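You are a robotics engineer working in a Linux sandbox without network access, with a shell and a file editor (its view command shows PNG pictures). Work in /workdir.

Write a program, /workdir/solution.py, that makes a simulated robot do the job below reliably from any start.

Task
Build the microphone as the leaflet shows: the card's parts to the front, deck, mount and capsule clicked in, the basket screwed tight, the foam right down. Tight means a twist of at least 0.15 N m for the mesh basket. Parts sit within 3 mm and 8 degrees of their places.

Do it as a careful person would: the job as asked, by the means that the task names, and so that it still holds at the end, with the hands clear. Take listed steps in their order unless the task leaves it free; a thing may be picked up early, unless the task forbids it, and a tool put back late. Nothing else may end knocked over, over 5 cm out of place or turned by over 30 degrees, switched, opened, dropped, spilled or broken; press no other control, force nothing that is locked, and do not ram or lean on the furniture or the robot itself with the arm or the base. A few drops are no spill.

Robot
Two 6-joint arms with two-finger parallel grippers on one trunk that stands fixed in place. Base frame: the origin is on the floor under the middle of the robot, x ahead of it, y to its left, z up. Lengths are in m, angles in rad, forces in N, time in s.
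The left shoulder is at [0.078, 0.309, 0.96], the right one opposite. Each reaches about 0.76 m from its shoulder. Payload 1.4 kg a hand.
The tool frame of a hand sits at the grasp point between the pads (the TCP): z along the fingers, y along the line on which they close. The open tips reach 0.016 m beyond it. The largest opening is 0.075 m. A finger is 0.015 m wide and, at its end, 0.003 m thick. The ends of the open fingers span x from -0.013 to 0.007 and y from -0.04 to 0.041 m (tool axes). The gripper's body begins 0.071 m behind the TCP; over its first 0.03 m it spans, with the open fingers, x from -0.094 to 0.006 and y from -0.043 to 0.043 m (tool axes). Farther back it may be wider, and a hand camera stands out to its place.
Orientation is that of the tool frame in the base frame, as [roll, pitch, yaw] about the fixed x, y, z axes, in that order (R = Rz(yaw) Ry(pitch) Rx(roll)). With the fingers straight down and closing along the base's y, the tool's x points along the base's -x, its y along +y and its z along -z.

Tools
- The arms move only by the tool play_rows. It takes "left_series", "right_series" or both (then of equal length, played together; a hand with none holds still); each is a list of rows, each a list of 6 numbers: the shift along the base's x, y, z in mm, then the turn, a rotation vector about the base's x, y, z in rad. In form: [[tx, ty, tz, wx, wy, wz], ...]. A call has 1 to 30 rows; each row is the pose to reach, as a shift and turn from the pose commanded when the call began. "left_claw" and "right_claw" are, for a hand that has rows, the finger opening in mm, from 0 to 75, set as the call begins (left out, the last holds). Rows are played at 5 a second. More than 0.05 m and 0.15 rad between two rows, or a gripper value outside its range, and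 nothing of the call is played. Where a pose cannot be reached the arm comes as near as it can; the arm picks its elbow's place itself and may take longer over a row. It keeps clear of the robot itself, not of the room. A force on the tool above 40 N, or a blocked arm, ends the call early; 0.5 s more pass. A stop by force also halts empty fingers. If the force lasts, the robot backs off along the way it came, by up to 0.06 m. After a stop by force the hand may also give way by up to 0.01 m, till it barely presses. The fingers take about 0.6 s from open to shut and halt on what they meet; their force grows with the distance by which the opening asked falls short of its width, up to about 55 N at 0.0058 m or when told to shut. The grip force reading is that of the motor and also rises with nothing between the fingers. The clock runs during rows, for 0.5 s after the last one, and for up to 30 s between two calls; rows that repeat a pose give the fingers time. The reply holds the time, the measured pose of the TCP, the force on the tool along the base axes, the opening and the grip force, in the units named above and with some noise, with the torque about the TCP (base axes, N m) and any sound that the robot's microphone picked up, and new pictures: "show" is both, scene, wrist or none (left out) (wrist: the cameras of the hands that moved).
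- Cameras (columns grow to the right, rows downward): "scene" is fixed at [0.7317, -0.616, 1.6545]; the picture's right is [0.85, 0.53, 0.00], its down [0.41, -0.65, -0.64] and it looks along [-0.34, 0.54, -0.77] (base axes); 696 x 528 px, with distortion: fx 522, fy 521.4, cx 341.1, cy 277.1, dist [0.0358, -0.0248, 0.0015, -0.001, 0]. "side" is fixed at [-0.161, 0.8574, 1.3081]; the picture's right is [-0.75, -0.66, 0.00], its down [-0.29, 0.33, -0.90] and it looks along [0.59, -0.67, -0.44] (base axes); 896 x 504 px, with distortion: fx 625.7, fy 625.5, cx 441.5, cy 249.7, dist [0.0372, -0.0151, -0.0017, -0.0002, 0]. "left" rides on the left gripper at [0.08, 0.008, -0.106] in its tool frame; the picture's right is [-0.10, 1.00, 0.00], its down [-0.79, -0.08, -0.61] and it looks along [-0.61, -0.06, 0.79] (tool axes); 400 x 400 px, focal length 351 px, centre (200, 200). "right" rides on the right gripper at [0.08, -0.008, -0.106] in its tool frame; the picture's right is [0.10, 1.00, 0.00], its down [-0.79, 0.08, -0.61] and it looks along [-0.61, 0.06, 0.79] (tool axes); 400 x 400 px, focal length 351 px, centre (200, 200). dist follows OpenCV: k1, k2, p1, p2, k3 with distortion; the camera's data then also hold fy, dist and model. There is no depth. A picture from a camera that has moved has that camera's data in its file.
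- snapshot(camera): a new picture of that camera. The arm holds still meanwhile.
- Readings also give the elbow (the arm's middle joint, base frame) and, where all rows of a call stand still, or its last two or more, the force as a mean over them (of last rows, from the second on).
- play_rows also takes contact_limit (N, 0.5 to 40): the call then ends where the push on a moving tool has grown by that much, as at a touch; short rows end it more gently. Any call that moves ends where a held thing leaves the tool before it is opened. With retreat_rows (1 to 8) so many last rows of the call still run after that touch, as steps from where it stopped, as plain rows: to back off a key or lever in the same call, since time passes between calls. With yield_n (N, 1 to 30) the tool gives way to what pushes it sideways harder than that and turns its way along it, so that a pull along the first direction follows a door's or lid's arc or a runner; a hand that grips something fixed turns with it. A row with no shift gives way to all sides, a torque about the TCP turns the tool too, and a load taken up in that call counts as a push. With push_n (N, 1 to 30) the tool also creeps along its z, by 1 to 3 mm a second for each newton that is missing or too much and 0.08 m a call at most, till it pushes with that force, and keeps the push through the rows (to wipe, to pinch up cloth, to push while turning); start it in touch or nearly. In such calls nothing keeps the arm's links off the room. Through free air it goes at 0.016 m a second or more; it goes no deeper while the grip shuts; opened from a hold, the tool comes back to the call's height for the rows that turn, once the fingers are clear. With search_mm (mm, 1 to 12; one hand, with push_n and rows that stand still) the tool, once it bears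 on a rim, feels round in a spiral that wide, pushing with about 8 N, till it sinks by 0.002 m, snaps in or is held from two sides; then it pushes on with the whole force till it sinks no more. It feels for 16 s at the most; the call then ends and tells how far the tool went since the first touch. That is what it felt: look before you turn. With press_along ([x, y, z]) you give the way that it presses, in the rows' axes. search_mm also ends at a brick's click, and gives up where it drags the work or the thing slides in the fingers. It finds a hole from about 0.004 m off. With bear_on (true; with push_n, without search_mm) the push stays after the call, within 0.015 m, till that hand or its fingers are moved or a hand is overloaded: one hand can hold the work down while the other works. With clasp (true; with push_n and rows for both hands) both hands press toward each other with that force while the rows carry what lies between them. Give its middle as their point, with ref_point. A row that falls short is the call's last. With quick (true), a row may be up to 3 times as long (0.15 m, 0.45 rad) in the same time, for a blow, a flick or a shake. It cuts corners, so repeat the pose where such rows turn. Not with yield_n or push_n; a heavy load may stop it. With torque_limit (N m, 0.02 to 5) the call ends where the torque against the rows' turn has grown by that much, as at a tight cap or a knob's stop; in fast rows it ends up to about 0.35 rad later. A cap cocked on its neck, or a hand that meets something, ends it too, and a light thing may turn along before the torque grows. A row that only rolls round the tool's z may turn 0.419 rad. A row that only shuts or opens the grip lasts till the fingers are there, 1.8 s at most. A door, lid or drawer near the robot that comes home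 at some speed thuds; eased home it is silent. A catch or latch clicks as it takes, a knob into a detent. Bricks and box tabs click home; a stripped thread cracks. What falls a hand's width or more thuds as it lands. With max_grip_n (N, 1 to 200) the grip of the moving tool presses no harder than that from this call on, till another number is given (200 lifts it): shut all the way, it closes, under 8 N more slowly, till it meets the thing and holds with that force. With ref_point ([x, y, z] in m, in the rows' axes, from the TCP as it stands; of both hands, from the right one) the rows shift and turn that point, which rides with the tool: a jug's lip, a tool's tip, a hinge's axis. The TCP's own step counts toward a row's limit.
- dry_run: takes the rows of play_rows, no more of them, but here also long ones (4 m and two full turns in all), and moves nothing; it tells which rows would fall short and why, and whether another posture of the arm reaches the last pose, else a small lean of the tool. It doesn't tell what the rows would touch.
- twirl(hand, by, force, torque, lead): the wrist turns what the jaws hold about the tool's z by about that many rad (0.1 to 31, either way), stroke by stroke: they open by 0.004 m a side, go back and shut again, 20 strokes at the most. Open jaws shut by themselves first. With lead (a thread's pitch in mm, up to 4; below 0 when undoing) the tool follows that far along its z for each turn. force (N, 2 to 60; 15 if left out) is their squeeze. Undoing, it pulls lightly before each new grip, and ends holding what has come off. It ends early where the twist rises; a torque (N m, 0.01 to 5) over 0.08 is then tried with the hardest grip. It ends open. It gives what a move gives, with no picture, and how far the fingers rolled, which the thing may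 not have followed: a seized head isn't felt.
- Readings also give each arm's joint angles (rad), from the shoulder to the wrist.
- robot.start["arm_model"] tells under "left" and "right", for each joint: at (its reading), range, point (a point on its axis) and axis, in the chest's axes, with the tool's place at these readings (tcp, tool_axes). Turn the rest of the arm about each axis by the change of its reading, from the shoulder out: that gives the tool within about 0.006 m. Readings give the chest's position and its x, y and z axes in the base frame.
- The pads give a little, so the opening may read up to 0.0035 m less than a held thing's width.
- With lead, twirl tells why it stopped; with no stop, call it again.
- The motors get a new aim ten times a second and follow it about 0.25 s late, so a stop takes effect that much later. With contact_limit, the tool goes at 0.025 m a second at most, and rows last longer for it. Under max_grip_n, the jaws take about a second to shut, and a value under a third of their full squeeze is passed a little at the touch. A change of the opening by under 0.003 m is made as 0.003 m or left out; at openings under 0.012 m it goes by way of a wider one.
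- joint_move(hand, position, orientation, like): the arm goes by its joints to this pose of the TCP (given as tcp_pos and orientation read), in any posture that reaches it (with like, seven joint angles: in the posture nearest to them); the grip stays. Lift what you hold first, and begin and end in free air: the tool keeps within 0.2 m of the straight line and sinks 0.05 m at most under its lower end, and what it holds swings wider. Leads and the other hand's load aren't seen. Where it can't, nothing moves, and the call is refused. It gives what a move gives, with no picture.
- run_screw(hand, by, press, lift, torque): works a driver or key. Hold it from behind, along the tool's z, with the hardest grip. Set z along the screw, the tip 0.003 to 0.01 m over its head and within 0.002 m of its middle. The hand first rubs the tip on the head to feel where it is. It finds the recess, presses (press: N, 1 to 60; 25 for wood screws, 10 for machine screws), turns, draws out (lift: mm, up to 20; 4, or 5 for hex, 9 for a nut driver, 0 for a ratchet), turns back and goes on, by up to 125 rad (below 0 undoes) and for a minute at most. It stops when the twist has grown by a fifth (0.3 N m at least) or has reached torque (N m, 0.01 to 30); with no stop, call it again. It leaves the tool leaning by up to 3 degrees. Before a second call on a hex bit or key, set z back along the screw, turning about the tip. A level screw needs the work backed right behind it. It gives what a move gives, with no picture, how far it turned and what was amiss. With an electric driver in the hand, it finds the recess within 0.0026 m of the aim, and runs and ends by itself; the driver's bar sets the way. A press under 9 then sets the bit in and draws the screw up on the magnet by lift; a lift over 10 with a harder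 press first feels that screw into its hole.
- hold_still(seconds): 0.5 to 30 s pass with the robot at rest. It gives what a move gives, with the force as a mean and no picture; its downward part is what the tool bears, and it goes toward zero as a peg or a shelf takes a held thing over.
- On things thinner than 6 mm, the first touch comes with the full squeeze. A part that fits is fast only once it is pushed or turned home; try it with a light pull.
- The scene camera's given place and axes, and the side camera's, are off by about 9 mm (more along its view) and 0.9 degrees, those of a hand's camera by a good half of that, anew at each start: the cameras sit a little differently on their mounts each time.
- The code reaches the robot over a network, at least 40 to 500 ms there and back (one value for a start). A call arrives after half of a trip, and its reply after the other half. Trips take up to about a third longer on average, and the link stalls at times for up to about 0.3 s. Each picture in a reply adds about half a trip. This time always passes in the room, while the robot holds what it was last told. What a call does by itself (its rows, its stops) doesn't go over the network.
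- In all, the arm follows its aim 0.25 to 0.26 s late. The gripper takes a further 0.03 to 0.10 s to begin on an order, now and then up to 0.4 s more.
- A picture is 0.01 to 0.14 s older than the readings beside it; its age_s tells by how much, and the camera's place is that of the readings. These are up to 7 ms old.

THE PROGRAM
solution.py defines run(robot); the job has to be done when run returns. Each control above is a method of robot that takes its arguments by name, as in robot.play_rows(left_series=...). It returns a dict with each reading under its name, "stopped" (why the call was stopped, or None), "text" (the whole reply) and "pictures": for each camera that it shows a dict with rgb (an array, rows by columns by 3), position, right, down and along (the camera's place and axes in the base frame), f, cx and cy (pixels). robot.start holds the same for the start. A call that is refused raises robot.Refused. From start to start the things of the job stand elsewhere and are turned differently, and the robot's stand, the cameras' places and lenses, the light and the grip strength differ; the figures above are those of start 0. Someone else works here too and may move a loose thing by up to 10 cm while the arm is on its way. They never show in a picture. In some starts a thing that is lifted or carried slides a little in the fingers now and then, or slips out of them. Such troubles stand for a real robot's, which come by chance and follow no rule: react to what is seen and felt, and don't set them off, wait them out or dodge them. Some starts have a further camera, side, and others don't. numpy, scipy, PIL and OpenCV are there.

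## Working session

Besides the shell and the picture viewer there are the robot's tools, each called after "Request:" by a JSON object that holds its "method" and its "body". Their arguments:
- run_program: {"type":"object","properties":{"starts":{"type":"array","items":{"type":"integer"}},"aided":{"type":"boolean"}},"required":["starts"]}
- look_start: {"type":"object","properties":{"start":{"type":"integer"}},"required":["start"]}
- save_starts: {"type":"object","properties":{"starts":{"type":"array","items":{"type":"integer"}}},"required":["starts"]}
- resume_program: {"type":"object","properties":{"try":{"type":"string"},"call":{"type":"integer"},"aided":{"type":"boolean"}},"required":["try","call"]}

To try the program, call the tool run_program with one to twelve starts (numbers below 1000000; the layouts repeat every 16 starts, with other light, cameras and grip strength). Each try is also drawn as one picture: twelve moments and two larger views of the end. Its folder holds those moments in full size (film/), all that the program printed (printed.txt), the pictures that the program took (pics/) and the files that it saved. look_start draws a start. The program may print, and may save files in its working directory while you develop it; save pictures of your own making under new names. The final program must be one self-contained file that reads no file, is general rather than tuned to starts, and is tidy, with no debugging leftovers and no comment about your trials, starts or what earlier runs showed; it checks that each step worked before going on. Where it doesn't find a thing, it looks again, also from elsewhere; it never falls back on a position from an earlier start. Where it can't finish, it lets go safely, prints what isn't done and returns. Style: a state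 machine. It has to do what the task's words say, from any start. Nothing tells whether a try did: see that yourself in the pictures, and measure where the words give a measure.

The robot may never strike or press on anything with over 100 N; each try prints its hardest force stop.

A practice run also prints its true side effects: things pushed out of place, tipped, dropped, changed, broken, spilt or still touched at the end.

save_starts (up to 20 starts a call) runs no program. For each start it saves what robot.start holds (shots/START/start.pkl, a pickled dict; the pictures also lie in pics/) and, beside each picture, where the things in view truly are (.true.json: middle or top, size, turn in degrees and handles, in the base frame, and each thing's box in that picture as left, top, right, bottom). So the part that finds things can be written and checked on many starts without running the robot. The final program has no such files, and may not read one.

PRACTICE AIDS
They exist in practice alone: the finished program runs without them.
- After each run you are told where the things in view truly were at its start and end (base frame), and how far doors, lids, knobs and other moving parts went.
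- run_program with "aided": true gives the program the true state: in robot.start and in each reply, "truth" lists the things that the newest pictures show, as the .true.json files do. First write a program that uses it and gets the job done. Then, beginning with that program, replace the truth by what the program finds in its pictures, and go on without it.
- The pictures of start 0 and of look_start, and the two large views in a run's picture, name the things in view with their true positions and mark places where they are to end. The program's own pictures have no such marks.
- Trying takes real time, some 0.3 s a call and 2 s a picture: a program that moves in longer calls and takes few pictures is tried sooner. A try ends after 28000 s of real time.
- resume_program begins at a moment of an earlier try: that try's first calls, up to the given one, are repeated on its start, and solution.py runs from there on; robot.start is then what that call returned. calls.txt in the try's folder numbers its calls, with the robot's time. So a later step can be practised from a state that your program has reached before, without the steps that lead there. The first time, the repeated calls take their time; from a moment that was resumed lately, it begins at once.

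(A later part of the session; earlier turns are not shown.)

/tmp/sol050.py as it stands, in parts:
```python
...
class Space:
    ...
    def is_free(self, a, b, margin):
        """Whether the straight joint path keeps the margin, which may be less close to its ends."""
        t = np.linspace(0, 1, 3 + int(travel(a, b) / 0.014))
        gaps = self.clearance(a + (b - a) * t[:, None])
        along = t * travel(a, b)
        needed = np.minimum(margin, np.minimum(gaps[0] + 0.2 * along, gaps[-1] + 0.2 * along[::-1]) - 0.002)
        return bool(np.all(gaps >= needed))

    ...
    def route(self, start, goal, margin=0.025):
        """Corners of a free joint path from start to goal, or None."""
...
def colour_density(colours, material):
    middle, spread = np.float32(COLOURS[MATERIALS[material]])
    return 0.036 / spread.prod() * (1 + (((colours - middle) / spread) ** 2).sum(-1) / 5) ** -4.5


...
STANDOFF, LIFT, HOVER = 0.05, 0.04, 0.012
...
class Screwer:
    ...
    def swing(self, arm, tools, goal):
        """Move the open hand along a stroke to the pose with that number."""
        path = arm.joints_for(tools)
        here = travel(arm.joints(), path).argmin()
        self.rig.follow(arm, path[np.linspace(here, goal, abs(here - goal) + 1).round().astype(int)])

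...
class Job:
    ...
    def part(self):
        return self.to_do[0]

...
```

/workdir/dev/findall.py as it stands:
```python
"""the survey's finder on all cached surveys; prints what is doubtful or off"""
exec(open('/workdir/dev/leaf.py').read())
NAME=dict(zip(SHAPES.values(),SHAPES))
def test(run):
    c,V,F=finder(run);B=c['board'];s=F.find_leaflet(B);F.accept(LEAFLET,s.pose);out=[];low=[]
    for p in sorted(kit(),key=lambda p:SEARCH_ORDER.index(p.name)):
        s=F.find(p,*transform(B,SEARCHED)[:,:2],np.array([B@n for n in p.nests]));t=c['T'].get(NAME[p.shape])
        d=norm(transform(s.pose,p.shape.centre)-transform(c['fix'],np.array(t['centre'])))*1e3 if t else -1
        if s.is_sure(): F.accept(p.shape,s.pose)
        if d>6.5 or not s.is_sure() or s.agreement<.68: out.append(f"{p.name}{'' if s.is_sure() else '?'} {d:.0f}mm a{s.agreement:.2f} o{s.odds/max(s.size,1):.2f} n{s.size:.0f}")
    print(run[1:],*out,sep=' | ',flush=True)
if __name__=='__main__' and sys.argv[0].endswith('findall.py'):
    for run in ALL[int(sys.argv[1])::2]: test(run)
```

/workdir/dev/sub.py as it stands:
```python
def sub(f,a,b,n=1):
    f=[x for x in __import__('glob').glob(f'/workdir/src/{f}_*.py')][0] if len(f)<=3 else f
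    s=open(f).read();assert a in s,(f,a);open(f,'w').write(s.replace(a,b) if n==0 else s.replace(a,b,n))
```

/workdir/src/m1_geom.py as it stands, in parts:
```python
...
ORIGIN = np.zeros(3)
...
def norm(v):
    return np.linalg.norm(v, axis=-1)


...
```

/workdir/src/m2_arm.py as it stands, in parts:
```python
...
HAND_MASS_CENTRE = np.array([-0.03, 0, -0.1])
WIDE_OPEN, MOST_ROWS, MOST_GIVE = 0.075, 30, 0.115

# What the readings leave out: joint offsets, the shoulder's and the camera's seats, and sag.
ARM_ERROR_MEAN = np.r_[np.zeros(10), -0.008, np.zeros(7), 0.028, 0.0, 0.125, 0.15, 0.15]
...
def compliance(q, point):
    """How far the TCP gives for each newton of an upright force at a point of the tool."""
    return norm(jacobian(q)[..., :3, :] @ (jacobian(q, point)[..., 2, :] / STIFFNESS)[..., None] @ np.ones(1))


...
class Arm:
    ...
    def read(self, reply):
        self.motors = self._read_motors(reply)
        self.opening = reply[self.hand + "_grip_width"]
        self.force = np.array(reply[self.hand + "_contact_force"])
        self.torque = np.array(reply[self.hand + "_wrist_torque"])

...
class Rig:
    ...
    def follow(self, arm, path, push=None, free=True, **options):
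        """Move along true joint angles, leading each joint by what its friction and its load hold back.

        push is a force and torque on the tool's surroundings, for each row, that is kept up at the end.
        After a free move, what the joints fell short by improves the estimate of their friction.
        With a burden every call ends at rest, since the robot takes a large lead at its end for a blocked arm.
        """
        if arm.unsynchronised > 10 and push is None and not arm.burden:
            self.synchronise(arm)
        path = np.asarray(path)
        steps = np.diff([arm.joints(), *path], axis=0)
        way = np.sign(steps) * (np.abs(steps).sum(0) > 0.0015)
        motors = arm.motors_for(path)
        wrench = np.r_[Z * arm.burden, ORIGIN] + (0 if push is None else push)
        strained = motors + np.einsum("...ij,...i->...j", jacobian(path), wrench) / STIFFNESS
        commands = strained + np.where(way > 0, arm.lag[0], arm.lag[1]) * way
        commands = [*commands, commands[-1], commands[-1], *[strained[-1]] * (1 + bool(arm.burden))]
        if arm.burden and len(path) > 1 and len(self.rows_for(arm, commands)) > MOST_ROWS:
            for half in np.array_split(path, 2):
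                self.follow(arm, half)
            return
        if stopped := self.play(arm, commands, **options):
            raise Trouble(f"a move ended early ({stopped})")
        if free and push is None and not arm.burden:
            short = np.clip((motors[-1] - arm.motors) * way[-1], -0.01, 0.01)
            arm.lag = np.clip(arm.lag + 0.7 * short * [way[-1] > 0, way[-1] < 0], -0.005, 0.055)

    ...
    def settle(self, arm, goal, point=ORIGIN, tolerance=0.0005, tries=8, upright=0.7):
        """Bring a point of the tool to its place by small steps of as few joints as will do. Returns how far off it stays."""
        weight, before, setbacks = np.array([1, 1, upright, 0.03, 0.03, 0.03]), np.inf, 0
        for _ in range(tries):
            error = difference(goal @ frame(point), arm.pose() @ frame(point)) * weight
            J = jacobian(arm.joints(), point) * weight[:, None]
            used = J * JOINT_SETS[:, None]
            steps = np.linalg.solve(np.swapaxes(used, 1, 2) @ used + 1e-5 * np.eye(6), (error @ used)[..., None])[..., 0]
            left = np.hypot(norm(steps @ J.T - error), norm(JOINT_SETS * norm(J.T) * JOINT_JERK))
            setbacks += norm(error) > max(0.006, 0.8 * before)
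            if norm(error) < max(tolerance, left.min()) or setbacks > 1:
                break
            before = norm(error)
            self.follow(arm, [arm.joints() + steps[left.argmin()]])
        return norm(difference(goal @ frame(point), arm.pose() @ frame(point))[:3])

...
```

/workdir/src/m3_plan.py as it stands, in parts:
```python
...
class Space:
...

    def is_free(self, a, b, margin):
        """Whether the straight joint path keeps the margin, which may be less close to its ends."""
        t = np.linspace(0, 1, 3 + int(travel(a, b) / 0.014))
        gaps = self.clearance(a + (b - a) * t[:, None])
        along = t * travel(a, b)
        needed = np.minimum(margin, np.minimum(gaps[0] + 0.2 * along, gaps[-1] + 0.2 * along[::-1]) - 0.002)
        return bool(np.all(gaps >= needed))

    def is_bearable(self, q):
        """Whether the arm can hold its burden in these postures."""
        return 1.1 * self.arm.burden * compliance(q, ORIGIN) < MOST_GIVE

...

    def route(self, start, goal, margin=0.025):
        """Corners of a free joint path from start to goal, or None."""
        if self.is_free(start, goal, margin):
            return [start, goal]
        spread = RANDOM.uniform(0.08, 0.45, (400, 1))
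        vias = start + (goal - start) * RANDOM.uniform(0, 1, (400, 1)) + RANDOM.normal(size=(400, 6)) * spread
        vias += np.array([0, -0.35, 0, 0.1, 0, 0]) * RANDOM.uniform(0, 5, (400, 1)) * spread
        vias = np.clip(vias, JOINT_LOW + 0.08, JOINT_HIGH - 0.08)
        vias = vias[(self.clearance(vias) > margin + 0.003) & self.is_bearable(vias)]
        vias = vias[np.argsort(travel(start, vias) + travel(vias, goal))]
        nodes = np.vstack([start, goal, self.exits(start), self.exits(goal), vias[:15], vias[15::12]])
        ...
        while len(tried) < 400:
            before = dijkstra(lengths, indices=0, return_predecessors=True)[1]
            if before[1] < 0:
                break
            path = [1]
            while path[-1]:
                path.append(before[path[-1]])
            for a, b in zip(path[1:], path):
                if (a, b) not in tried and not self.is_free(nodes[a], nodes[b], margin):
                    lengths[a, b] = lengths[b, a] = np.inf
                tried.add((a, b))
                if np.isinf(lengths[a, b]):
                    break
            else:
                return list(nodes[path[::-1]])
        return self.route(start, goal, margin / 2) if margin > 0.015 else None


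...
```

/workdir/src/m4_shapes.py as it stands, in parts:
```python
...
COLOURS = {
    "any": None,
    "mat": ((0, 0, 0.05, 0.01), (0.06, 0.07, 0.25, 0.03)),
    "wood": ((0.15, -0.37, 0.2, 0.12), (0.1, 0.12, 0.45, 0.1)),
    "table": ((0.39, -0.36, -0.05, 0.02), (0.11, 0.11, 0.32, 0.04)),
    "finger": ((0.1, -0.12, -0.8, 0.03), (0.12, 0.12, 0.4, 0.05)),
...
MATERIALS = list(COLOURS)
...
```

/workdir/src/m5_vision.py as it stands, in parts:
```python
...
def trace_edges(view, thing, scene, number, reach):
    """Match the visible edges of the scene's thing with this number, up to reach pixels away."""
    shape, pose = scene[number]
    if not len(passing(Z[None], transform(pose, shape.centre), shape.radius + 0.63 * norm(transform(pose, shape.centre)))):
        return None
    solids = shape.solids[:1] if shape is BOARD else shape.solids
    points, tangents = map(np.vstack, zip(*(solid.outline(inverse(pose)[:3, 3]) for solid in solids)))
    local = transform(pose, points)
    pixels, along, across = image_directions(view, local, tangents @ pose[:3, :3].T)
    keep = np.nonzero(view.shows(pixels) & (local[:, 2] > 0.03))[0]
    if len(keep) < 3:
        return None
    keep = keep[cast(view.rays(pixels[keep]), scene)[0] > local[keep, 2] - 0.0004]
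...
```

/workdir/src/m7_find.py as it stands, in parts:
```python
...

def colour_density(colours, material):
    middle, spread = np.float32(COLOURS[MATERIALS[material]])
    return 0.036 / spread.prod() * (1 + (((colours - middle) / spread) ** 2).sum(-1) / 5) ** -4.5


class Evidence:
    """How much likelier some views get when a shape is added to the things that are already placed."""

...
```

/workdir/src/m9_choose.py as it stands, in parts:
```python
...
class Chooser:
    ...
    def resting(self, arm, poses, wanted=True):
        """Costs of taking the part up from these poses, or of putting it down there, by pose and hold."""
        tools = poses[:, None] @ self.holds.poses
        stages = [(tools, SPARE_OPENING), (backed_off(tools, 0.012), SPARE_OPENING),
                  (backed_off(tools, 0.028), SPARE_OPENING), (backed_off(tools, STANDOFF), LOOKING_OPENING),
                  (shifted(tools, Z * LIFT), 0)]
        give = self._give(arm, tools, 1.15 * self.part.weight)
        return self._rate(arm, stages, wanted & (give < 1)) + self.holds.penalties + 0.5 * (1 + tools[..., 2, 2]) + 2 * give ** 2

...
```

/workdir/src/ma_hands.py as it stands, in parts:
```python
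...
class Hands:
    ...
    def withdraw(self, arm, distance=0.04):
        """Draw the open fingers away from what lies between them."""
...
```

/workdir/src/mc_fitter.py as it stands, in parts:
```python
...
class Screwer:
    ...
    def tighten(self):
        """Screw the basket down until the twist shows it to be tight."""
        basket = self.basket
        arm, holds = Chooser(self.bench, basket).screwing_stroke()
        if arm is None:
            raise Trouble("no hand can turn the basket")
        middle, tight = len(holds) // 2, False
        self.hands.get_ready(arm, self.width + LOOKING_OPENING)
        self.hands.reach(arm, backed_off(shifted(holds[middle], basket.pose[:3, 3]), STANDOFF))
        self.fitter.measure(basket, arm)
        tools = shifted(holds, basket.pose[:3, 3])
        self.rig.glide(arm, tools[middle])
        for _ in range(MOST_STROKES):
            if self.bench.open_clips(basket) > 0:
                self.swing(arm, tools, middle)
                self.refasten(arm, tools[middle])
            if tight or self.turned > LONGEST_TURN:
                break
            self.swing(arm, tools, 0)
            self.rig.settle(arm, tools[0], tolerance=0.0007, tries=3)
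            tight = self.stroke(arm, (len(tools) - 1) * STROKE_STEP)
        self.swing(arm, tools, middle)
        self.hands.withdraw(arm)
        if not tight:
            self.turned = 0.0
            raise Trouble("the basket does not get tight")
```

```bash
cd /workdir && export OMP_NUM_THREADS=1; grep -n "SHADE" src/m4_shapes.py src/m5_vision.py | head -4; python3 - <<'EOF'
exec(open('dev/sub.py').read())
sub('m7','''def colour_density(colours, material):
    middle, spread = np.float32(COLOURS[MATERIALS[material]])
    return 0.036 / spread.prod() * (1 + (((colours - middle) / spread) ** 2).sum(-1) / 5) ** -4.5
''','''def colour_density(colours, material):
    """How likely these colours are on a material, which a sheen may make paler and lighter."""
    plain, spread = np.float32(COLOURS[MATERIALS[material]])
    sheen = plain * np.float32([0.55, 0.55, 1, 1]) + np.float32([0, 0, 0.4, 0])
    return sum(0.036 * share / spread.prod() * (1 + (((colours - middle) / spread) ** 2).sum(-1) / 5) ** -4.5
               for share, middle in ((0.8, plain), (0.2, sheen)))
''')
sub('m2','''            short = np.clip((motors[-1] - arm.motors) * way[-1], -0.01, 0.01)''','''            short = np.clip((motors[-1] - arm.motors) * way[-1], -0.01, 0.02)''')
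sub('m2','''            setbacks += norm(error) > max(0.006, 0.8 * before)''','''            setbacks += error[2] < 0.002 and norm(error) > max(0.006, 0.8 * before)''')
sub('m3','''    def is_free(self, a, b, margin):
        """Whether the straight joint path keeps the margin, which may be less close to its ends."""''','''    def is_free(self, a, b, margin, slope=0.2):
        """Whether the straight joint path keeps the margin, or close to its ends gains room at that slope."""''')
sub('m3','''np.minimum(gaps[0] + 0.2 * along, gaps[-1] + 0.2 * along[::-1])''','''np.minimum(gaps[0] + slope * along, gaps[-1] + slope * along[::-1])''')
sub('m3','''    def route(self, start, goal, margin=0.025):
        """Corners of a free joint path from start to goal, or None."""
        if self.is_free(start, goal, margin):''','''    def route(self, start, goal):
        """Corners of a free joint path from start to goal, as roomy as can be found, or None."""
        routes = (self._route(start, goal, margin, slope) for margin, slope in ((0.025, 0.2), (0.0125, 0.2), (0.0125, 0.05)))
        return next(filter(None, routes), None)

    def _route(self, start, goal, margin, slope):
        if self.is_free(start, goal, margin, slope):''')
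sub('m3','''not self.is_free(nodes[a], nodes[b], margin):''','''not self.is_free(nodes[a], nodes[b], margin, slope):''')
sub('m3','''        return self.route(start, goal, margin / 2) if margin > 0.015 else None''','''        return None''')
sub('m3','''        return 1.1 * self.arm.burden * compliance(q, ORIGIN) < MOST_GIVE''','''        return HOISTING * self.arm.burden * compliance(q, ORIGIN) < MOST_GIVE''')
sub('m2','''WIDE_OPEN, MOST_ROWS, MOST_GIVE = 0.075, 30, 0.115
''','''WIDE_OPEN, MOST_ROWS, MOST_GIVE = 0.075, 30, 0.115
HOISTING = 1.28  # what the joints' friction makes of a weight that is being raised
''')
sub('m9','''1.15 * self.part.weight''','''HOISTING * self.part.weight''')
sub('mc','''        self.swing(arm, tools, middle)
        self.hands.withdraw(arm)''','''        self.swing(arm, tools, middle)
        self.hands.withdraw(arm, STANDOFF)''')
EOF
cat dev/t14.py; (python3 dev/findall.py 0 > /tmp/fa0.txt & python3 dev/findall.py 1 > /tmp/fa1.txt; wait; sort /tmp/fa0.txt /tmp/fa1.txt > /tmp/fa_after.txt) > /dev/null 2>&1 &
sleep 570; cat /tmp/fa0.txt /tmp/fa1.txt | grep '|'; cat /tmp/fa0.txt /tmp/fa1.txt | wc -l
```

```text
src/m4_shapes.py:30:SHADE = np.float32([0.15, -0.11, -0.8])
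src/m4_shapes.py:31:HALF_SHADE = np.array([0.955, 0.906, 0.869])
src/m5_vision.py:87:            error, shade = (self.colours[..., :3] - middle) / spread, SHADE / spread
# planner check on the found poses
exec(open('dev/off.py').read())
class R: pass
def setup(k):
    c=cached(SURVEYS[k]);r=R();r.start=pickle.load(open(f'shots/{k}/start.pkl','rb'));rig=Rig(r);bench=Bench(rig);F=pickle.load(open(f'cache/found{k}.pkl','rb'));bench.board=c['board']
    for p in bench.parts: p.pose=F[p.name]
    bench.furniture=[TABLE_TOP,*(b.moved(bench.board) for b in BOARD_HULL),*(Block(*b) for b in F['dev']),*(b.moved(F['leaflet']) for b in LEAFLET_HULL)]
    return bench
def plan_all(k,stop=None,bench=None):
    bench=bench or setup(k);t=time.time();foot=bench.foot;out=[f'{k:2d} foot']
    site=Chooser(bench,foot).building_site()
    for _ in range(5):
        plan=Chooser(bench,foot).toward(site)
        if not plan: break
        out.append(f'{plan.arm.hand[0]}{np.degrees(lean(plan.hold)):.0f}');foot.pose=plan.goal
    out.append(str(np.r_[foot.pose[:2,3]*100,heading(foot.pose[:2,0])*57.3].round().astype(int)))
    for p in bench.parts[1:]:
        if p.name==stop: print(' '.join(out));return bench,p
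        out.append(p.name[:4]+('' if abs(p.pose[2,2])>.9 else '_'))
        for _ in range(5):
            for daring in range(3):
                plan=Chooser(bench,p,daring).next_move()
                if plan: break
            if not plan: out.append('-----');break
            s='!'*daring+f'{plan.arm.hand[0]}{np.degrees(lean(plan.hold)):.0f}'
            if plan.goal is None: out.append(s+('' if plan.through else '*'));break
            out.append(f'[{s}]');p.pose=plan.goal
        p.pose=p.home();bench.built.append(p)
    print(' '.join(out),round(time.time()-t),flush=True)
if __name__=='__main__':
    for k in eval(sys.argv[1]): plan_all(k)
44_start39_34 | basket 7mm a0.72 o1.35 n26752
51_start78 | card 1mm a0.66 o1.96 n7105
40
```

```bash
cd /workdir && export OMP_NUM_THREADS=1; sleep 20; grep start83 /tmp/fa0.txt /tmp/fa1.txt; (python3 dev/t14.py "range(0,16,2)" > /tmp/p0.txt & python3 dev/t14.py "range(1,16,2)" > /tmp/p1.txt; wait); sort -n /tmp/p0.txt /tmp/p1.txt
```

```text
/tmp/fa0.txt:51_start83
 0 foot r0 r10 [ 45 -13  92] card_ [r70] r70* tube r40 deck l40* moun r30 caps r20 bask_ [r120] l90* foam r30 23
 1 foot l40 r20 [48  0 89] card_ [l110] l90* tube l30 deck l30 moun l30 caps r30 bask_ !!r90* foam r40 57
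 2 foot r20 l20 [ 40   0 -90] card l20 tube_ l70* deck l20 moun l20 caps_ r90* bask r30 foam r30 7
 3 foot l20 [ 36  -1 -90] card l20 tube r20 deck l10 moun_ l80* caps_ r90* bask r30 foam r30 7
 4 foot r0 [ 38 -15 -90] card r10* tube r30 deck r20 moun r10 caps_ r70* bask r20 foam r20 8
 5 foot l40 r30 [46  4 90] card_ l90* tube_ l60* deck l20 moun l20 caps_ r70* bask_ l60* foam r40 3
 6 foot l20 [ 41   1 -89] card l20 tube l20 deck l20 moun l20 caps_ [r105] l90* bask r30 foam r30 26
 7 foot r40 r20 [50 -4 93] card_ l80* tube r30 deck l40* moun_ [l100] l90* caps r30 bask_ [r70] r50* foam r30 24
 8 foot r0 r10 [ 40 -15  89] card_ [r60] r70* tube r40 deck r30 moun r20 caps_ [r67] r60* bask r20 foam r30 21
 9 foot l30 [40 -8 92] card_ [r80] r80* tube l30 deck l20 moun_ l80* caps r20 bask_ r60* foam r30 9
10 foot r20 [45 -8 90] card_ [r70] r70* tube l40 deck l30 moun_ [l70] l70* caps r20 bask r30 foam r30 19
11 foot l20 [45 -1 90] card_ [l110] l80* tube l30 deck l20 moun l30 caps r30 bask r30 foam r30 9
12 foot r30 [ 48 -11  91] card_ [r70] r70* tube l40 deck l40* moun_ l90* caps r20 bask_ [r120] l90* foam r30 15
13 foot l20 [39  0 91] card_ [l100] l80* tube_ l50* deck l20 moun l20 caps r20 bask_ [r110] r80* foam l30 23
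14 foot r10 [36 -7 89] card_ [l60] l80* tube r20 deck l20 moun r20 caps r20 bask_ r60* foam r20 9
15 foot l20 [ 42   2 -92] card l20 tube l40 deck l20 moun_ l80* caps_ [r105] r50* bask_ [r110] r80* foam r30 37
```

```bash
cd /workdir; cat src/m1_geom.py src/m4_shapes.py | sed '/^COLOURS = {/,/^}/d'
```

```text
"""Builds the microphone kit with two arms, guided by the cameras on their hands.

The arms are first calibrated against the kit's mat. Every part is found, and later followed in the hand and
on the microphone, by fitting its shape to the pictures. The state machine that runs the job is the class Job.
"""
import collections
import contextlib
import copy
import enum
import functools
import itertools
import re
from typing import NamedTuple

import cv2
import numpy as np
from scipy.ndimage import gaussian_filter
from scipy.sparse.csgraph import dijkstra
from scipy.spatial import ConvexHull
from scipy.spatial.distance import cdist
from scipy.stats.qmc import Halton

# ----------------------------------------------------------------------------- rigid motions

X, Y, Z = np.eye(3)
ORIGIN = np.zeros(3)
RANDOM = np.random.default_rng(0)


def norm(v):
    return np.linalg.norm(v, axis=-1)


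def unit(v):
    v = np.asarray(v, float)
    return v / np.maximum(norm(v), 1e-12)[..., None]


def rotation(vector):
    """Rotation matrices for rotation vectors."""
    v = np.asarray(vector, float)
    angle = np.maximum(norm(v), 1e-12)[..., None, None]
    cross = np.zeros(v.shape + (3,))
    cross[..., 2, 1], cross[..., 0, 2], cross[..., 1, 0] = v[..., 0], v[..., 1], v[..., 2]
    cross = (cross - np.swapaxes(cross, -1, -2)) / angle
    return np.eye(3) + np.sin(angle) * cross + (1 - np.cos(angle)) * (cross @ cross)


def rotation_vector(R):
    """Rotation vectors for rotation matrices that turn by less than half a turn."""
    v = np.stack([R[..., 2, 1] - R[..., 1, 2], R[..., 0, 2] - R[..., 2, 0], R[..., 1, 0] - R[..., 0, 1]], -1) / 2
    cos = (R[..., 0, 0] + R[..., 1, 1] + R[..., 2, 2] - 1) / 2
    return unit(v) * np.arctan2(norm(v), cos)[..., None]


def about(axis, angle):
    return rotation(np.asarray(angle, float)[..., None] * axis)


def frame(position=ORIGIN, R=np.eye(3)):
    """Poses as 4 x 4 matrices."""
    position = np.asarray(position, float)
    T = np.zeros(np.broadcast_shapes(position.shape[:-1], R.shape[:-2]) + (4, 4))
    T[..., :3, :3], T[..., :3, 3], T[..., 3, 3] = R, position, 1
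    return T


def turned(axis, angle):
    return frame(ORIGIN, about(axis, angle))


def small_motion(x):
    """The pose for a shift x[:3] and a rotation vector x[3:]."""
    return frame(x[..., :3], rotation(x[..., 3:6]))


def inverse(T):
    R = np.swapaxes(T[..., :3, :3], -1, -2)
    return frame(-(R @ T[..., :3, 3:])[..., 0], R)


def rigid(T):
    """T without the rounding errors that long chains of poses gather."""
    u, _, v = np.linalg.svd(T[:3, :3])
    return frame(T[:3, 3], u @ v)


def transform(T, points):
    return np.asarray(points, float) @ np.swapaxes(T[..., :3, :3], -1, -2) + (
        T[..., None, :3, 3] if np.ndim(points) > 1 else T[..., :3, 3])


def nudged(T, x):
    """T shifted by x[:3] and turned by x[3:] about its own origin, both in the outer axes."""
    return frame(T[..., :3, 3] + x[..., :3], rotation(x[..., 3:]) @ T[..., :3, :3])


def difference(A, B):
    """The nudge that takes B to A."""
    turn = A[..., :3, :3] @ np.swapaxes(B[..., :3, :3], -1, -2)
    return np.concatenate([A[..., :3, 3] - B[..., :3, 3], rotation_vector(turn)], -1)


def shifted(T, shift):
    return frame(T[..., :3, 3] + shift, T[..., :3, :3])


def wrapped(angle, period=2 * np.pi):
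    return (angle + period / 2) % period - period / 2


def heading(v):
    return np.arctan2(v[..., 1], v[..., 0])


def grid(*axes):
    """All combinations of the values on the axes, one flat array for each axis."""
    return [a.ravel() for a in np.meshgrid(*axes, indexing="ij")]


# ----------------------------------------------------------------------------- kinematics

HANDS = ("left", "right")
SHOULDER = {"left": np.array([0.06, 0.3, 0.96]), "right": np.array([0.06, -0.3, 0.96])}
JOINT_SIGN = {"left": np.array([-1., 1, 1, 1, -1, -1]), "right": np.ones(6)}
SHOULDER_REACH, UPPER_ARM, WRIST_LINK = 0.02, 0.264, 0.074
FOREARM = np.array([0.245, 0, 0.06])
WRIST_TO_TCP = np.array([0.044, 0, 0.1663])
FINGERS_DOWN = np.diag([-1., 1, -1])
JOINT_LOW = np.array([-2.3, -1.4, 0.42, -1.47, -1.35, -1.99])
JOINT_HIGH = np.array([2.3, 1.95, 2.92, 1.47, 1.35, 1.99])


def chain(q):
    """Tool pose, joint places and joint axes in the shoulder's frame."""
    q = np.asarray(q, float)
    R1 = about(Z, q[..., 0])
    pitch = np.cumsum(q[..., 1:4], -1) - np.array([0, 0.5, 1]) * np.pi
    R2, R3, R4 = np.moveaxis(R1[..., None, :, :] @ about(Y, pitch), -3, 0)
    p2 = R1[..., 0] * SHOULDER_REACH
    p3 = p2 + R2[..., 2] * UPPER_ARM
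    p4 = p3 + R3 @ FOREARM
    p5 = p4 - R4[..., 2] * WRIST_LINK
    R = R4 @ about(X, -q[..., 4]) @ about(Z, -q[..., 5]) @ FINGERS_DOWN
    places = np.stack([0 * p2, p2, p3, p4, p5, p5], -2)
    axes = np.stack([R1[..., 2], R1[..., 1], R1[..., 1], R1[..., 1], -R4[..., 0], R[..., 2]], -2)
    return frame(p5 + R @ WRIST_TO_TCP, R), places, axes


def jacobian(q, point=ORIGIN):
    """Shift of a point of the tool, and its turn, for each joint's turn."""
    tool, places, axes = chain(q)
    lever = (tool[..., :3, 3] + (tool[..., :3, :3] @ np.asarray(point)[..., None])[..., 0])[..., None, :] - places
    return np.swapaxes(np.concatenate([np.cross(axes, lever), axes], -1), -1, -2)


def solve_joints(T):
    """Joint angles for tool poses in the shoulder's frame; NaN where the arm is too short."""
    wrist = T[..., :3, 3] - T[..., :3, :3] @ WRIST_TO_TCP
    q1 = heading(wrist)
    M = about(Z, -q1) @ T[..., :3, :3] @ FINGERS_DOWN
    q5 = np.arcsin(np.clip(M[..., 1, 2], -1, 1))
    q6 = np.arctan2(-M[..., 1, 0], M[..., 1, 1])
    pitch = np.arctan2(M[..., 0, 2], M[..., 2, 2])
    out = norm(wrist[..., :2]) - SHOULDER_REACH + WRIST_LINK * np.sin(pitch)
    up = wrist[..., 2] + WRIST_LINK * np.cos(pitch)
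    forearm = norm(FOREARM)
    cos = (out ** 2 + up ** 2 - UPPER_ARM ** 2 - forearm ** 2) / (2 * UPPER_ARM * forearm)
    bend = np.where(np.abs(cos) < 1, np.arccos(np.clip(cos, -1, 1)), np.nan)
    q2 = np.arctan2(out, up) - np.arctan2(forearm * np.sin(bend), UPPER_ARM + forearm * np.cos(bend))
    q3 = bend + np.arctan2(FOREARM[2], FOREARM[0])
    return np.stack([q1, q2, q3, pitch + np.pi - q2 - q3, q5, q6], -1)


def tool_axes(azimuth, tilt, roll=0.0):
    """Fingers tilted from straight down toward the azimuth, then rolled about themselves."""
    return about(Z, azimuth) @ about(Y, -np.asarray(tilt)) @ FINGERS_DOWN @ about(Z, roll)


# ----------------------------------------------------------------------------- shapes

# Colours as log(red/green), log(blue/green), log(brightness) and local contrast, taken against
# the mat's colour: their middle and their spread.
MAT_COLOUR = np.array([116., 93, 97])
MATERIALS = list(COLOURS)
SHADE = np.float32([0.15, -0.11, -0.8])
HALF_SHADE = np.array([0.955, 0.906, 0.869])


class Solid:
    """A convex solid, kept as its planes and as points along its edges."""

    def __init__(self, material, corners, spacing=0.0015):
        corners = np.unique(np.round(corners, 7), axis=0)
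        hull = ConvexHull(corners)
        self.material = MATERIALS.index(material)
        self.corners, self.triangles, self.facing = corners, corners[hull.simplices], hull.equations[:, :3]
        self.centre = (corners.min(0) + corners.max(0)) / 2
        self.radius = norm(corners - self.centre).max()
        self.planes = hull.equations[np.unique(np.round(hull.equations * [1, 1, 1, 30], 3), True, axis=0)[1]]
        face, side = np.nonzero(hull.neighbors > np.arange(len(hull.neighbors))[:, None])
        normals = np.stack([hull.equations[face, :3], hull.equations[hull.neighbors[face, side], :3]], 1)
        a, b = (corners[hull.simplices[face, (side + k) % 3]] for k in (1, 2))
        counts = np.ceil(norm(b - a) / spacing).astype(int) * (norm(normals[:, 0] - normals[:, 1]) > 0.01)
        edge = np.repeat(np.arange(len(a)), counts)
        share = (np.arange(len(edge)) - (np.cumsum(counts) - counts)[edge] + 0.5) / counts[edge]
        self.points = a[edge] + (b - a)[edge] * share[:, None]
        self.tangents, self.normals = unit(b - a)[edge], normals[edge]
        self.sharp = (self.normals[:, 0] * self.normals[:, 1]).sum(1) < 0.85

    def outline(self, eye):
        """Points and directions of the edges that show from the eye."""
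        facing = (self.normals * (eye - self.points)[:, None]).sum(2) > 0
        shown = (facing[:, 0] != facing[:, 1]) | (facing[:, 0] & self.sharp)
        return self.points[shown], self.tangents[shown]

    def contains(self, points):
        return (points @ self.planes[:, :3].T + self.planes[:, 3]).max(-1) < 0

    def hit(self, eye, rays):
        """How far along each ray the solid begins, and its normal there."""
        rate = rays @ self.planes[:, :3].T
        reach = -(self.planes[:, :3] @ eye + self.planes[:, 3]) / np.where(np.abs(rate) < 1e-9, 1e-9, rate)
        entering = np.where(rate < 0, reach, -np.inf)
        enter, leave = entering.max(1), np.where(rate < 0, np.inf, reach).min(1)
        return np.where((enter < leave) & (enter > 0), enter, np.inf), self.planes[entering.argmax(1), :3]


class Shape:
    """The solids that a thing is drawn with, and a ball round them all."""

    def __init__(self, *solids):
        self.solids = solids
        self.corners = np.vstack([solid.corners for solid in solids])
        self.centre = (self.corners.min(0) + self.corners.max(0)) / 2
        self.radius = norm(self.corners - self.centre).max()
        self.outer = self.corners[ConvexHull(self.corners).vertices]
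        self.outer = self.outer[::1 + len(self.outer) // 60]


def limits(extent):
    """Both ends of an extent; a single number stands for its negative and itself."""
    return (-extent, extent) if np.isscalar(extent) else extent


def cuboid(material, x, y, z, spacing=0.0015):
    """A box with the given extents in mm."""
    return Solid(material, np.array(list(itertools.product(*map(limits, (x, y, z))))) / 1e3, spacing)


def sheet(outline, y):
    """A paper prism with an outline of (x, z) between two limits of y, in mm."""
    return Solid("paper", np.array([(x, end, z) for x, z in outline for end in limits(y)]) / 1e3, 0.006)


def lathed(material, profile, pose=np.eye(4), sides=40):
    """The solid that a profile of (radius, height) in mm sweeps about the z axis of a pose."""
    angle = np.arange(sides) * 2 * np.pi / sides
    rings = [np.c_[r * np.cos(angle), r * np.sin(angle), np.full(sides, z)] for r, z in profile]
    return Solid(material, transform(pose, np.vstack(rings) / 1e3))


def drum(material, radius, low, high, pose=np.eye(4), sides=40):
    return lathed(material, [(radius, low), (radius, high)], pose, sides)


def finger_shape(side):
    """One finger with its pad in the plane y = 0."""
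    def section(z):
        back = -0.0067 - 0.695 * (FINGER_TIP - z)
        return [(FINGER_FRONT, 0, z), (FINGER_FRONT, side * finger_thickness(z), z), (back, 0, z), (back, side * 0.002, z)]
    return Shape(*(Solid("finger", section(a) + section(b)) for a, b in ((FINGER_TIP, -0.0097), (-0.0097, -0.064))))


FINGERS = {side: finger_shape(side) for side in (-1, 1)}
MAT_HALF = np.array([0.094, 0.274])
MAT_GRID = np.array([0.047, 0.04893])
BOARD = Shape(cuboid("mat", 93.6, 273.9, (-1, 0), 0.006), cuboid("wood", 100, 280, (-9, -0.05), 0.3))
RACK_PLACE, HOLDER_PLACE = np.array([-0.045, 0.13, 0]), np.array([-0.045, -0.13, 0])
RACK = Shape(cuboid("wood", 7, 21, (0, 9.5)),
             *(cuboid("wood", (1.5 * a, 7 * a), (13.5 * b, 21 * b), (9.5, 30)) for a in (-1, 1) for b in (-1, 1)))
HOLDER = Shape(cuboid("wood", 9, 12, (0, 11.6)))
LEAFLET = Shape(cuboid("paper", 96.5, 210, (0, 1.5), 0.006), sheet([(-96.5, 1.5), (-95, 1.5), (56.5, 265), (55, 265)], 210),
                *(sheet([(-95, 1.5), (86, 1.5), (24.5, 210)], (y - 1, y + 1)) for y in (-126, 126)))

# A part's frame sits in the middle of its bottom, with z up and its front toward -y.
FOOT = Shape(drum("black", 56, 2, 12, sides=64), lathed("black", [(56, 12), (52, 16)], sides=64), drum("steel", 11, 16, 27),
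             lathed("steel", [(12.5, 27), (22.5, 40)]), drum("steel", 23, 40, 48), drum("steel", 20.3, 48, 53),
             *(cuboid("brass", (13.5 * a, 18.4 * a), 4.4, (53, 128)) for a in (-1, 1)),
             cuboid("label", 20.2, (-46.1, -25.8), (15, 16.3)))
CARD = Shape(cuboid("green", 16, 1.2, (0, 66)), cuboid("steel", 9, (-12.2, -1.2), (12, 26)),
             *(drum(material, 3.6, 30.8, 43.2, frame((x, -0.0044, 0)), 16)
               for material, x in (("yellow", -0.006), ("blue", 0.006))))
TUBE = Shape(drum("blue", 22.9, 0, 79.7), drum("any", 20.8, -0.05, 1), drum("any", 20.8, 78.7, 79.75))
DECK = Shape(drum("black", 19.4, 0, 6), drum("steel", 22.8, 6, 15.2), drum("brass", 19.6, 15.2, 21.6),
             drum("black", 11.4, 20.6, 21.63), cuboid("hole", 8.4, 5.9, (20.6, 21.66)))
MOUNT = Shape(Solid("orange", np.array([(a * (8 - cut), b * (5.5 - cut), z) for a in (-1, 1) for b in (-1, 1)
                                        for cut, z in ((1.2, 0), (0, 2), (0, 29))]) / 1e3),
              cuboid("slot", 4.3, 1.7, (28, 29.05)))
CAPSULE = Shape(drum("brass", 16, -4.8, 4.8, frame((0, 0, 0.0273), about(X, np.pi / 2))),
                cuboid("white", 6.9, 4.7, (8.5, 12.6)), cuboid("steel", 4, 1.3, (0, 8.5)))
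BASKET = Shape(drum("steel", 22.9, 0, 14), lathed("mesh", [(22.5, 14), (22.5, 60), (20.5, 65), (17, 68), (6, 69.8)]),
               drum("any", 20, -0.05, 1))
FOAM = Shape(lathed("red", [(28.8, 0), (28.8, 50), (26.2, 58.2), (17.4, 63.2)]))
```

```bash
cd /workdir && sed -n '1,62p;120,350p' src/m5_vision.py
```

```text
# ----------------------------------------------------------------------------- pictures

LOWEST_ROW = 316
WOBBLE = np.r_[[0.0006] * 3, [0.002] * 3]


class Placed:
    """Something with a shape whose pose follows from unknowns."""

    def __init__(self, place, unknowns=(), shape=None, name=""):
        self.place, self.unknowns, self.shape, self.name = place, list(unknowns), shape, name

    def pose(self):
        return self.place(*(u.value for u in self.unknowns))

    def linearised(self, columns, size):
        """The pose, and its twist about the room's origin for each standardised unknown in columns."""
        pose, twists = self.pose(), np.zeros((6, size))
        for k, unknown in enumerate(self.unknowns):
            if unknown in columns:
                values = [u.value for u in self.unknowns]
                values[k] = unknown.value + unknown.root.T * 1e-3
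                change = difference(self.place(*values), pose) * 1e3
                change[:, :3] += np.cross(pose[:3, 3], change[:, 3:])
                twists[:, columns[unknown]] += change.T
        return pose, twists


def fixed(pose, shape, name=""):
    return Placed(lambda: pose, (), shape, name)


def loose(pose, shape, spread, name="", pivot=ORIGIN):
    """A thing near a pose, free to shift and to turn about its pivot by the spreads, in the room's axes."""
    middle = pose @ frame(pivot)
    return Placed(lambda x: nudged(middle, x) @ frame(-pivot), [Unknown(np.maximum(spread, 1e-6))], shape, name)


class Stance(Placed):
    """Where a hand was when a reply came."""

    def __init__(self, arm):
        motors = arm.motors

        def place(errors, wobble):
            return arm.base(errors) @ chain(bent_joints(motors, errors))[0] @ small_motion(wobble)

        super().__init__(place, [arm.errors, Unknown(WOBBLE)])
        self.arm, self.opening = arm, arm.opening

    def carrying(self, local, unknowns=(), shape=None, name=""):
        """Something that rides on this hand; local gives its pose in the tool frame."""
        count = len(self.unknowns)
        return Placed(lambda *v: self.place(*v[:count]) @ local(*v[count:]), [*self.unknowns, *unknowns], shape, name)

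    def fingers(self):
        return [self.carrying(lambda s=side: frame(Y * s * self.opening / 2), (), FINGERS[side], "finger")
                for side in FINGERS]


def cast(rays, scene):
    """Depth, thing number, material and normal at which rays from the camera first meet a scene of (shape, pose)."""
    depth, thing = np.full(len(rays), np.inf), np.full(len(rays), -1)
    material, normal = np.zeros(len(rays), int), np.zeros((len(rays), 3))
    directions = unit(rays)
    for number, (shape, pose) in enumerate(scene):
        R, place = pose[:3, :3], pose[:3, 3]
        within = passing(directions, R @ shape.centre + place, shape.radius)
        for solid in shape.solids if len(within) else ():
            near = within[passing(directions[within], R @ solid.centre + place, solid.radius)]
            if len(near):
                reach, normals = solid.hit(-place @ R, rays[near] @ R)
                first = reach < depth[near]
                near = near[first]
                depth[near], thing[near], material[near] = reach[first], number, solid.material
                normal[near] = normals[first] @ R.T
    return depth, thing, material, normal


class Traces:
    """Points of one thing in one view, each with the places across its edge where the picture has a like edge."""

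    def __init__(self, view, thing, points, across, places, weights):
        self.view, self.thing = view, thing
        self.points, self.across, self.places, self.weights = points, across, places, weights

    def errors(self, local):
        return (self.view.project(local) * self.across).sum(1)[:, None] - self.places

    def support(self, local, width):
        return self.weights * np.exp(-0.5 * (self.errors(local) / width) ** 2)


def strongest_peaks(profiles, offsets, weights, count):
    """Offsets and weights of the weightiest local maxima in each row of profiles."""
    before, middle, after = profiles[:, :-2], profiles[:, 1:-1], profiles[:, 2:]
    weights = weights[:, 1:-1] * ((middle > before) & (middle >= after))
    places = offsets[1:-1] + (offsets[1] - offsets[0]) / 2 * (before - after) / np.minimum(before + after - 2 * middle, -1e-9)
    best = np.argsort(-weights, 1)[:, :count]
    return np.take_along_axis(places, best, 1), np.take_along_axis(weights, best, 1)


def image_directions(view, local, tangents):
    pixels = view.project(local)
    along = unit(view.project(local + tangents * 1e-4) - pixels)
    return pixels, along, along[:, ::-1] * [-1, 1]


def trace_edges(view, thing, scene, number, reach):
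    """Match the visible edges of the scene's thing with this number, up to reach pixels away."""
    shape, pose = scene[number]
    if not len(passing(Z[None], transform(pose, shape.centre), shape.radius + 0.63 * norm(transform(pose, shape.centre)))):
        return None
    solids = shape.solids[:1] if shape is BOARD else shape.solids
    points, tangents = map(np.vstack, zip(*(solid.outline(inverse(pose)[:3, 3]) for solid in solids)))
    local = transform(pose, points)
    pixels, along, across = image_directions(view, local, tangents @ pose[:3, :3].T)
    keep = np.nonzero(view.shows(pixels) & (local[:, 2] > 0.03))[0]
    if len(keep) < 3:
        return None
    keep = keep[cast(view.rays(pixels[keep]), scene)[0] > local[keep, 2] - 0.0004]
    cells = np.c_[np.round(pixels[keep] / 3), np.round(heading(along[keep]) % np.pi)]
    keep = keep[np.unique(cells, True, axis=0)[1]]
    one, two = (cast(view.rays(pixels[keep] + across[keep] * s), scene) for s in (-1.2, 1.2))
    plain = (one[1] == two[1]) & (one[2] == two[2])
    worth = np.where(plain, 0.4 * (norm(one[3] - two[3]) > 0.5), 1.0) * ((one[1] == number) | (two[1] == number))
    if shape is BOARD:
        worth *= (one[1] == number) & (two[1] == number)
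    keep, sides, worth = keep[worth > 0], (one[2][worth > 0], two[2][worth > 0]), worth[worth > 0]
    if len(keep) < 3:
        return None
    pixels, along, across = pixels[keep], along[keep], across[keep]
    step = 0.5 if reach < 10 else 1.0
    offsets = np.arange(-reach, reach + 0.1, step)
    line = pixels[:, None] + across[:, None] * offsets[:, None]

    def strip(shift):
        return sum(read_pixels(view.image, line + (across * shift + along * t)[:, None]) for t in (-1.5, 0, 1.5)) / 3

    low, high = strip(-0.6), strip(0.6)
    change = norm(high - low)
    strength = change / (norm(high + low) / 2 + 0.5)
    weights = strength ** 2 / (strength ** 2 + 0.05 ** 2) * view.shows(line, 1) * worth[:, None]
    for side, shift in zip(sides, (-2, 2)):
        weights = weights * (0.05 + 0.95 * view.likeness(side, line + across[:, None] * shift, shape is not BOARD))
    places, weights = strongest_peaks(change, offsets, weights, 4)
    return Traces(view, thing, points[keep], across, places + (pixels * across).sum(1)[:, None], weights)


def trace_grid(view, board, scene, number, reach):
    """Match the faint lines that are printed on the mat."""
    lengthwise = [(i * MAT_GRID[0], y, 0, 0, 1, 0) for i in (-1, 0, 1) for y in (np.arange(-10, 10) + 0.5) * MAT_GRID[1] / 2]
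    crosswise = [(x, j * MAT_GRID[1], 0, 1, 0, 0) for j in range(-5, 6) for x in (np.arange(-4, 4) + 0.5) * MAT_GRID[0] / 2]
    points, tangents = np.hsplit(np.array(lengthwise + crosswise), 2)
    pose = scene[number][1]
    local = transform(pose, points)
    pixels, along, across = image_directions(view, local, tangents @ pose[:3, :3].T)
    keep = view.shows(pixels, 12) & (local[:, 2] > 0.03) & (local[:, 2] < 0.45)
    keep[keep] = cast(view.rays(pixels[keep]), scene)[1] == number
    if keep.sum() < 3:
        return None
    pixels, along, across = pixels[keep], along[keep], across[keep]
    offsets = np.arange(-reach - 3, reach + 3.1, 0.5)
    line = pixels[:, None] + across[:, None] * offsets[:, None]
    light = np.array([read_pixels(view.image, line + along[:, None] * t).mean(2) for t in range(-8, 9)])
    even = (light.max((0, 2)) < 1.35 * light.min((0, 2))) & (view.likeness(np.ones(len(line), int), line).min(1) > 0.4)
    profile = np.log(light.mean(0) + 1e-3)
    ridge = profile[:, 4:-4] - np.maximum(profile[:, :-8], profile[:, 8:])
    weights = np.clip(ridge / 0.02, 0, 1) ** 2 * even[:, None]
    places, weights = strongest_peaks(profile[:, 4:-4], offsets[4:-4], weights, 2)
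    return Traces(view, board, points[keep], across, places + (pixels * across).sum(1)[:, None], weights)


def trace_rim(view, board, scene, number, reach):
    """Match the mat's outline by where its colour ends, which works from far off."""
    corners = np.array([(-1, -1, 0), (-1, 1, 0), (1, 1, 0), (1, -1, 0), (-1, -1, 0)]) * np.r_[MAT_HALF, 0]
    sides = [(np.linspace(a, b, 32)[1:-1], np.tile(unit(b - a), (30, 1))) for a, b in zip(corners, corners[1:])]
    points, tangents = map(np.vstack, zip(*sides))
    pose = scene[number][1]
    local = transform(pose, points)
    pixels, _, across = image_directions(view, local, tangents @ pose[:3, :3].T)
    across *= np.sign(((view.project(transform(pose, points * 0.99)) - pixels) * across).sum(1))[:, None]
    offsets = np.linspace(-reach, reach, 61)
    line = pixels[:, None] + across[:, None] * offsets[:, None]
    mat, table, wood = (view.likeness(np.full(len(line), MATERIALS.index(name)), line) for name in ("mat", "table", "wood"))
    outside = np.cumsum((np.maximum(table, wood) - mat) * view.shows(line, 1) * (local[:, 2:] > 0.05), 1)
    contrast = np.minimum(outside, outside - outside[:, -1:])
    places, weights = strongest_peaks(outside, offsets + reach / 60, np.clip(contrast / 4, 0, 1) ** 2, 1)
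    return Traces(view, board, points, across, places + (pixels * across).sum(1)[:, None], weights)


def scene_in(view, things):
    to_camera = inverse(view.camera.pose())
    return [(thing.shape, to_camera @ thing.pose()) for thing in things]


class Fit:
    """Adjusts unknowns until the edges of things lie on the edges in the pictures.

    sights lists (view, things to match, things that only hide); stages lists how far to look, in pixels.
    """

    def __init__(self, sights, unknowns, stages):
        self.unknowns = list(dict.fromkeys(unknowns))
        ends = np.cumsum([len(u.mean) for u in self.unknowns])
        self.columns = {u: slice(end - len(u.mean), end) for u, end in zip(self.unknowns, ends)}
        self.z = np.concatenate([np.linalg.solve(u.root, u.value - u.mean) for u in self.unknowns])
        for reach in stages:
            self.traces = []
            for view, matched, hiding in sights:
                scene = scene_in(view, [*matched, *hiding])
                for number, thing in enumerate(matched):
                    tracer = trace_rim if thing.shape is BOARD and reach > 20 else trace_edges
                    self.traces.append(tracer(view, thing, scene, number, reach))
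                    if thing.shape is BOARD and reach < 7:
                        self.traces.append(trace_grid(view, thing, scene, number, reach))
            self.traces = [t for t in self.traces if t is not None]
            for width in np.maximum(reach * np.array([0.5, 0.35, 0.25, 0.2]), 0.6):
                self._improve(width)

    def equations(self, width):
        """For each trace: its points' weights and errors, and how the errors change with the points and the unknowns."""
        linear = {}
        for trace in self.traces:
            for item in (trace.view.camera, trace.thing):
                if item not in linear:
                    linear[item] = item.linearised(self.columns, len(self.z))
            (camera, camera_twists), (pose, twists) = linear[trace.view.camera], linear[trace.thing]
            points = transform(pose, trace.points)
            local = transform(inverse(camera), points)
            support = trace.support(local, width)
            total = support.sum(1) + 1e-9
            error = (support * trace.errors(local)).sum(1) / total
            weight = total / (total + 0.15) / (3 * width ** 2)
            weight /= 1 + weight.sum() * width ** 2 / 60
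            slope = np.c_[trace.across, -(trace.across * local[:, :2]).sum(1) / local[:, 2]]
            slope = slope * (trace.view.focal / local[:, 2:]) @ camera[:3, :3].T
            yield weight, error, slope, np.c_[slope, np.cross(points, slope)] @ (twists - camera_twists)

    def _improve(self, width):
        self.information, pull = np.eye(len(self.z)), self.z.copy()
        for weight, error, _, rows in self.equations(width):
            self.information += rows.T @ (rows * weight[:, None])
            pull += rows.T @ (weight * error)
        self.z -= np.linalg.solve(self.information, pull)
        self.apply()

    def apply(self):
        for unknown, columns in self.columns.items():
            unknown.value = unknown.mean + unknown.root @ self.z[columns]

    def agreement(self, thing, view=None):
        """The share of a thing's edge points that found their edge, and their number."""
        found = [t.support(transform(inverse(t.view.camera.pose()) @ thing.pose(), t.points), 1.0).max(1) > 0.12
                 for t in self.traces if t.thing is thing and view in (None, t.view)]
        found = np.concatenate(found + [np.zeros(0)])
        return found.sum() / max(len(found), 1), len(found)

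    def learn(self, *unknowns):
        """Let the result be the new belief about these unknowns."""
        covariance = np.linalg.inv(self.information)
        for unknown in unknowns:
            columns = self.columns[unknown]
            unknown.mean = unknown.value.copy()
            unknown.root = unknown.root @ np.linalg.cholesky(covariance[columns, columns])


def find_board(views):
    """A rough pose of the mat, from the ground that has its colour."""
    xs, ys = np.arange(0.15, 0.8, 0.005), np.arange(-0.7, 0.6, 0.005)
    x, y = grid(xs, ys)
    votes = np.zeros(len(x))
    for view in views:
        local = transform(inverse(view.camera.pose()), np.c_[x, y, np.full(len(x), MAT)])
        pixels = view.project(local)
        seen = np.nonzero(view.shows(pixels) & (local[:, 2] > 0.05) & (local[:, 2] < 0.8))[0]
        seen = seen[cast(view.rays(pixels[seen]), scene_in(view, view.fingers))[1] < 0]
        mat, table = (view.likeness(np.full(len(seen), MATERIALS.index(name)), pixels[seen, None])[:, 0]
                      for name in ("mat", "table"))
        votes[seen] += 1.0 * (mat > 0.6) - (table > 0.6) - 0.1
    votes = np.float32(votes.reshape(len(xs), len(ys)))
    best = []
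    for yaw in np.radians(np.arange(-12, 13, 2)):
        a, b = grid(np.arange(-36, 37) * 0.005, np.arange(-64, 65) * 0.005)
        inside = (np.abs(np.c_[a, b] @ about(Z, yaw)[:2, :2]) < MAT_HALF).all(1)
        score = cv2.filter2D(votes, -1, np.float32(inside.reshape(73, 129)), borderType=cv2.BORDER_CONSTANT)
        best.append((score.max(), yaw, score.argmax()))
    _, yaw, k = max(best)
    return frame((x[k], y[k], MAT), about(Z, yaw))
```

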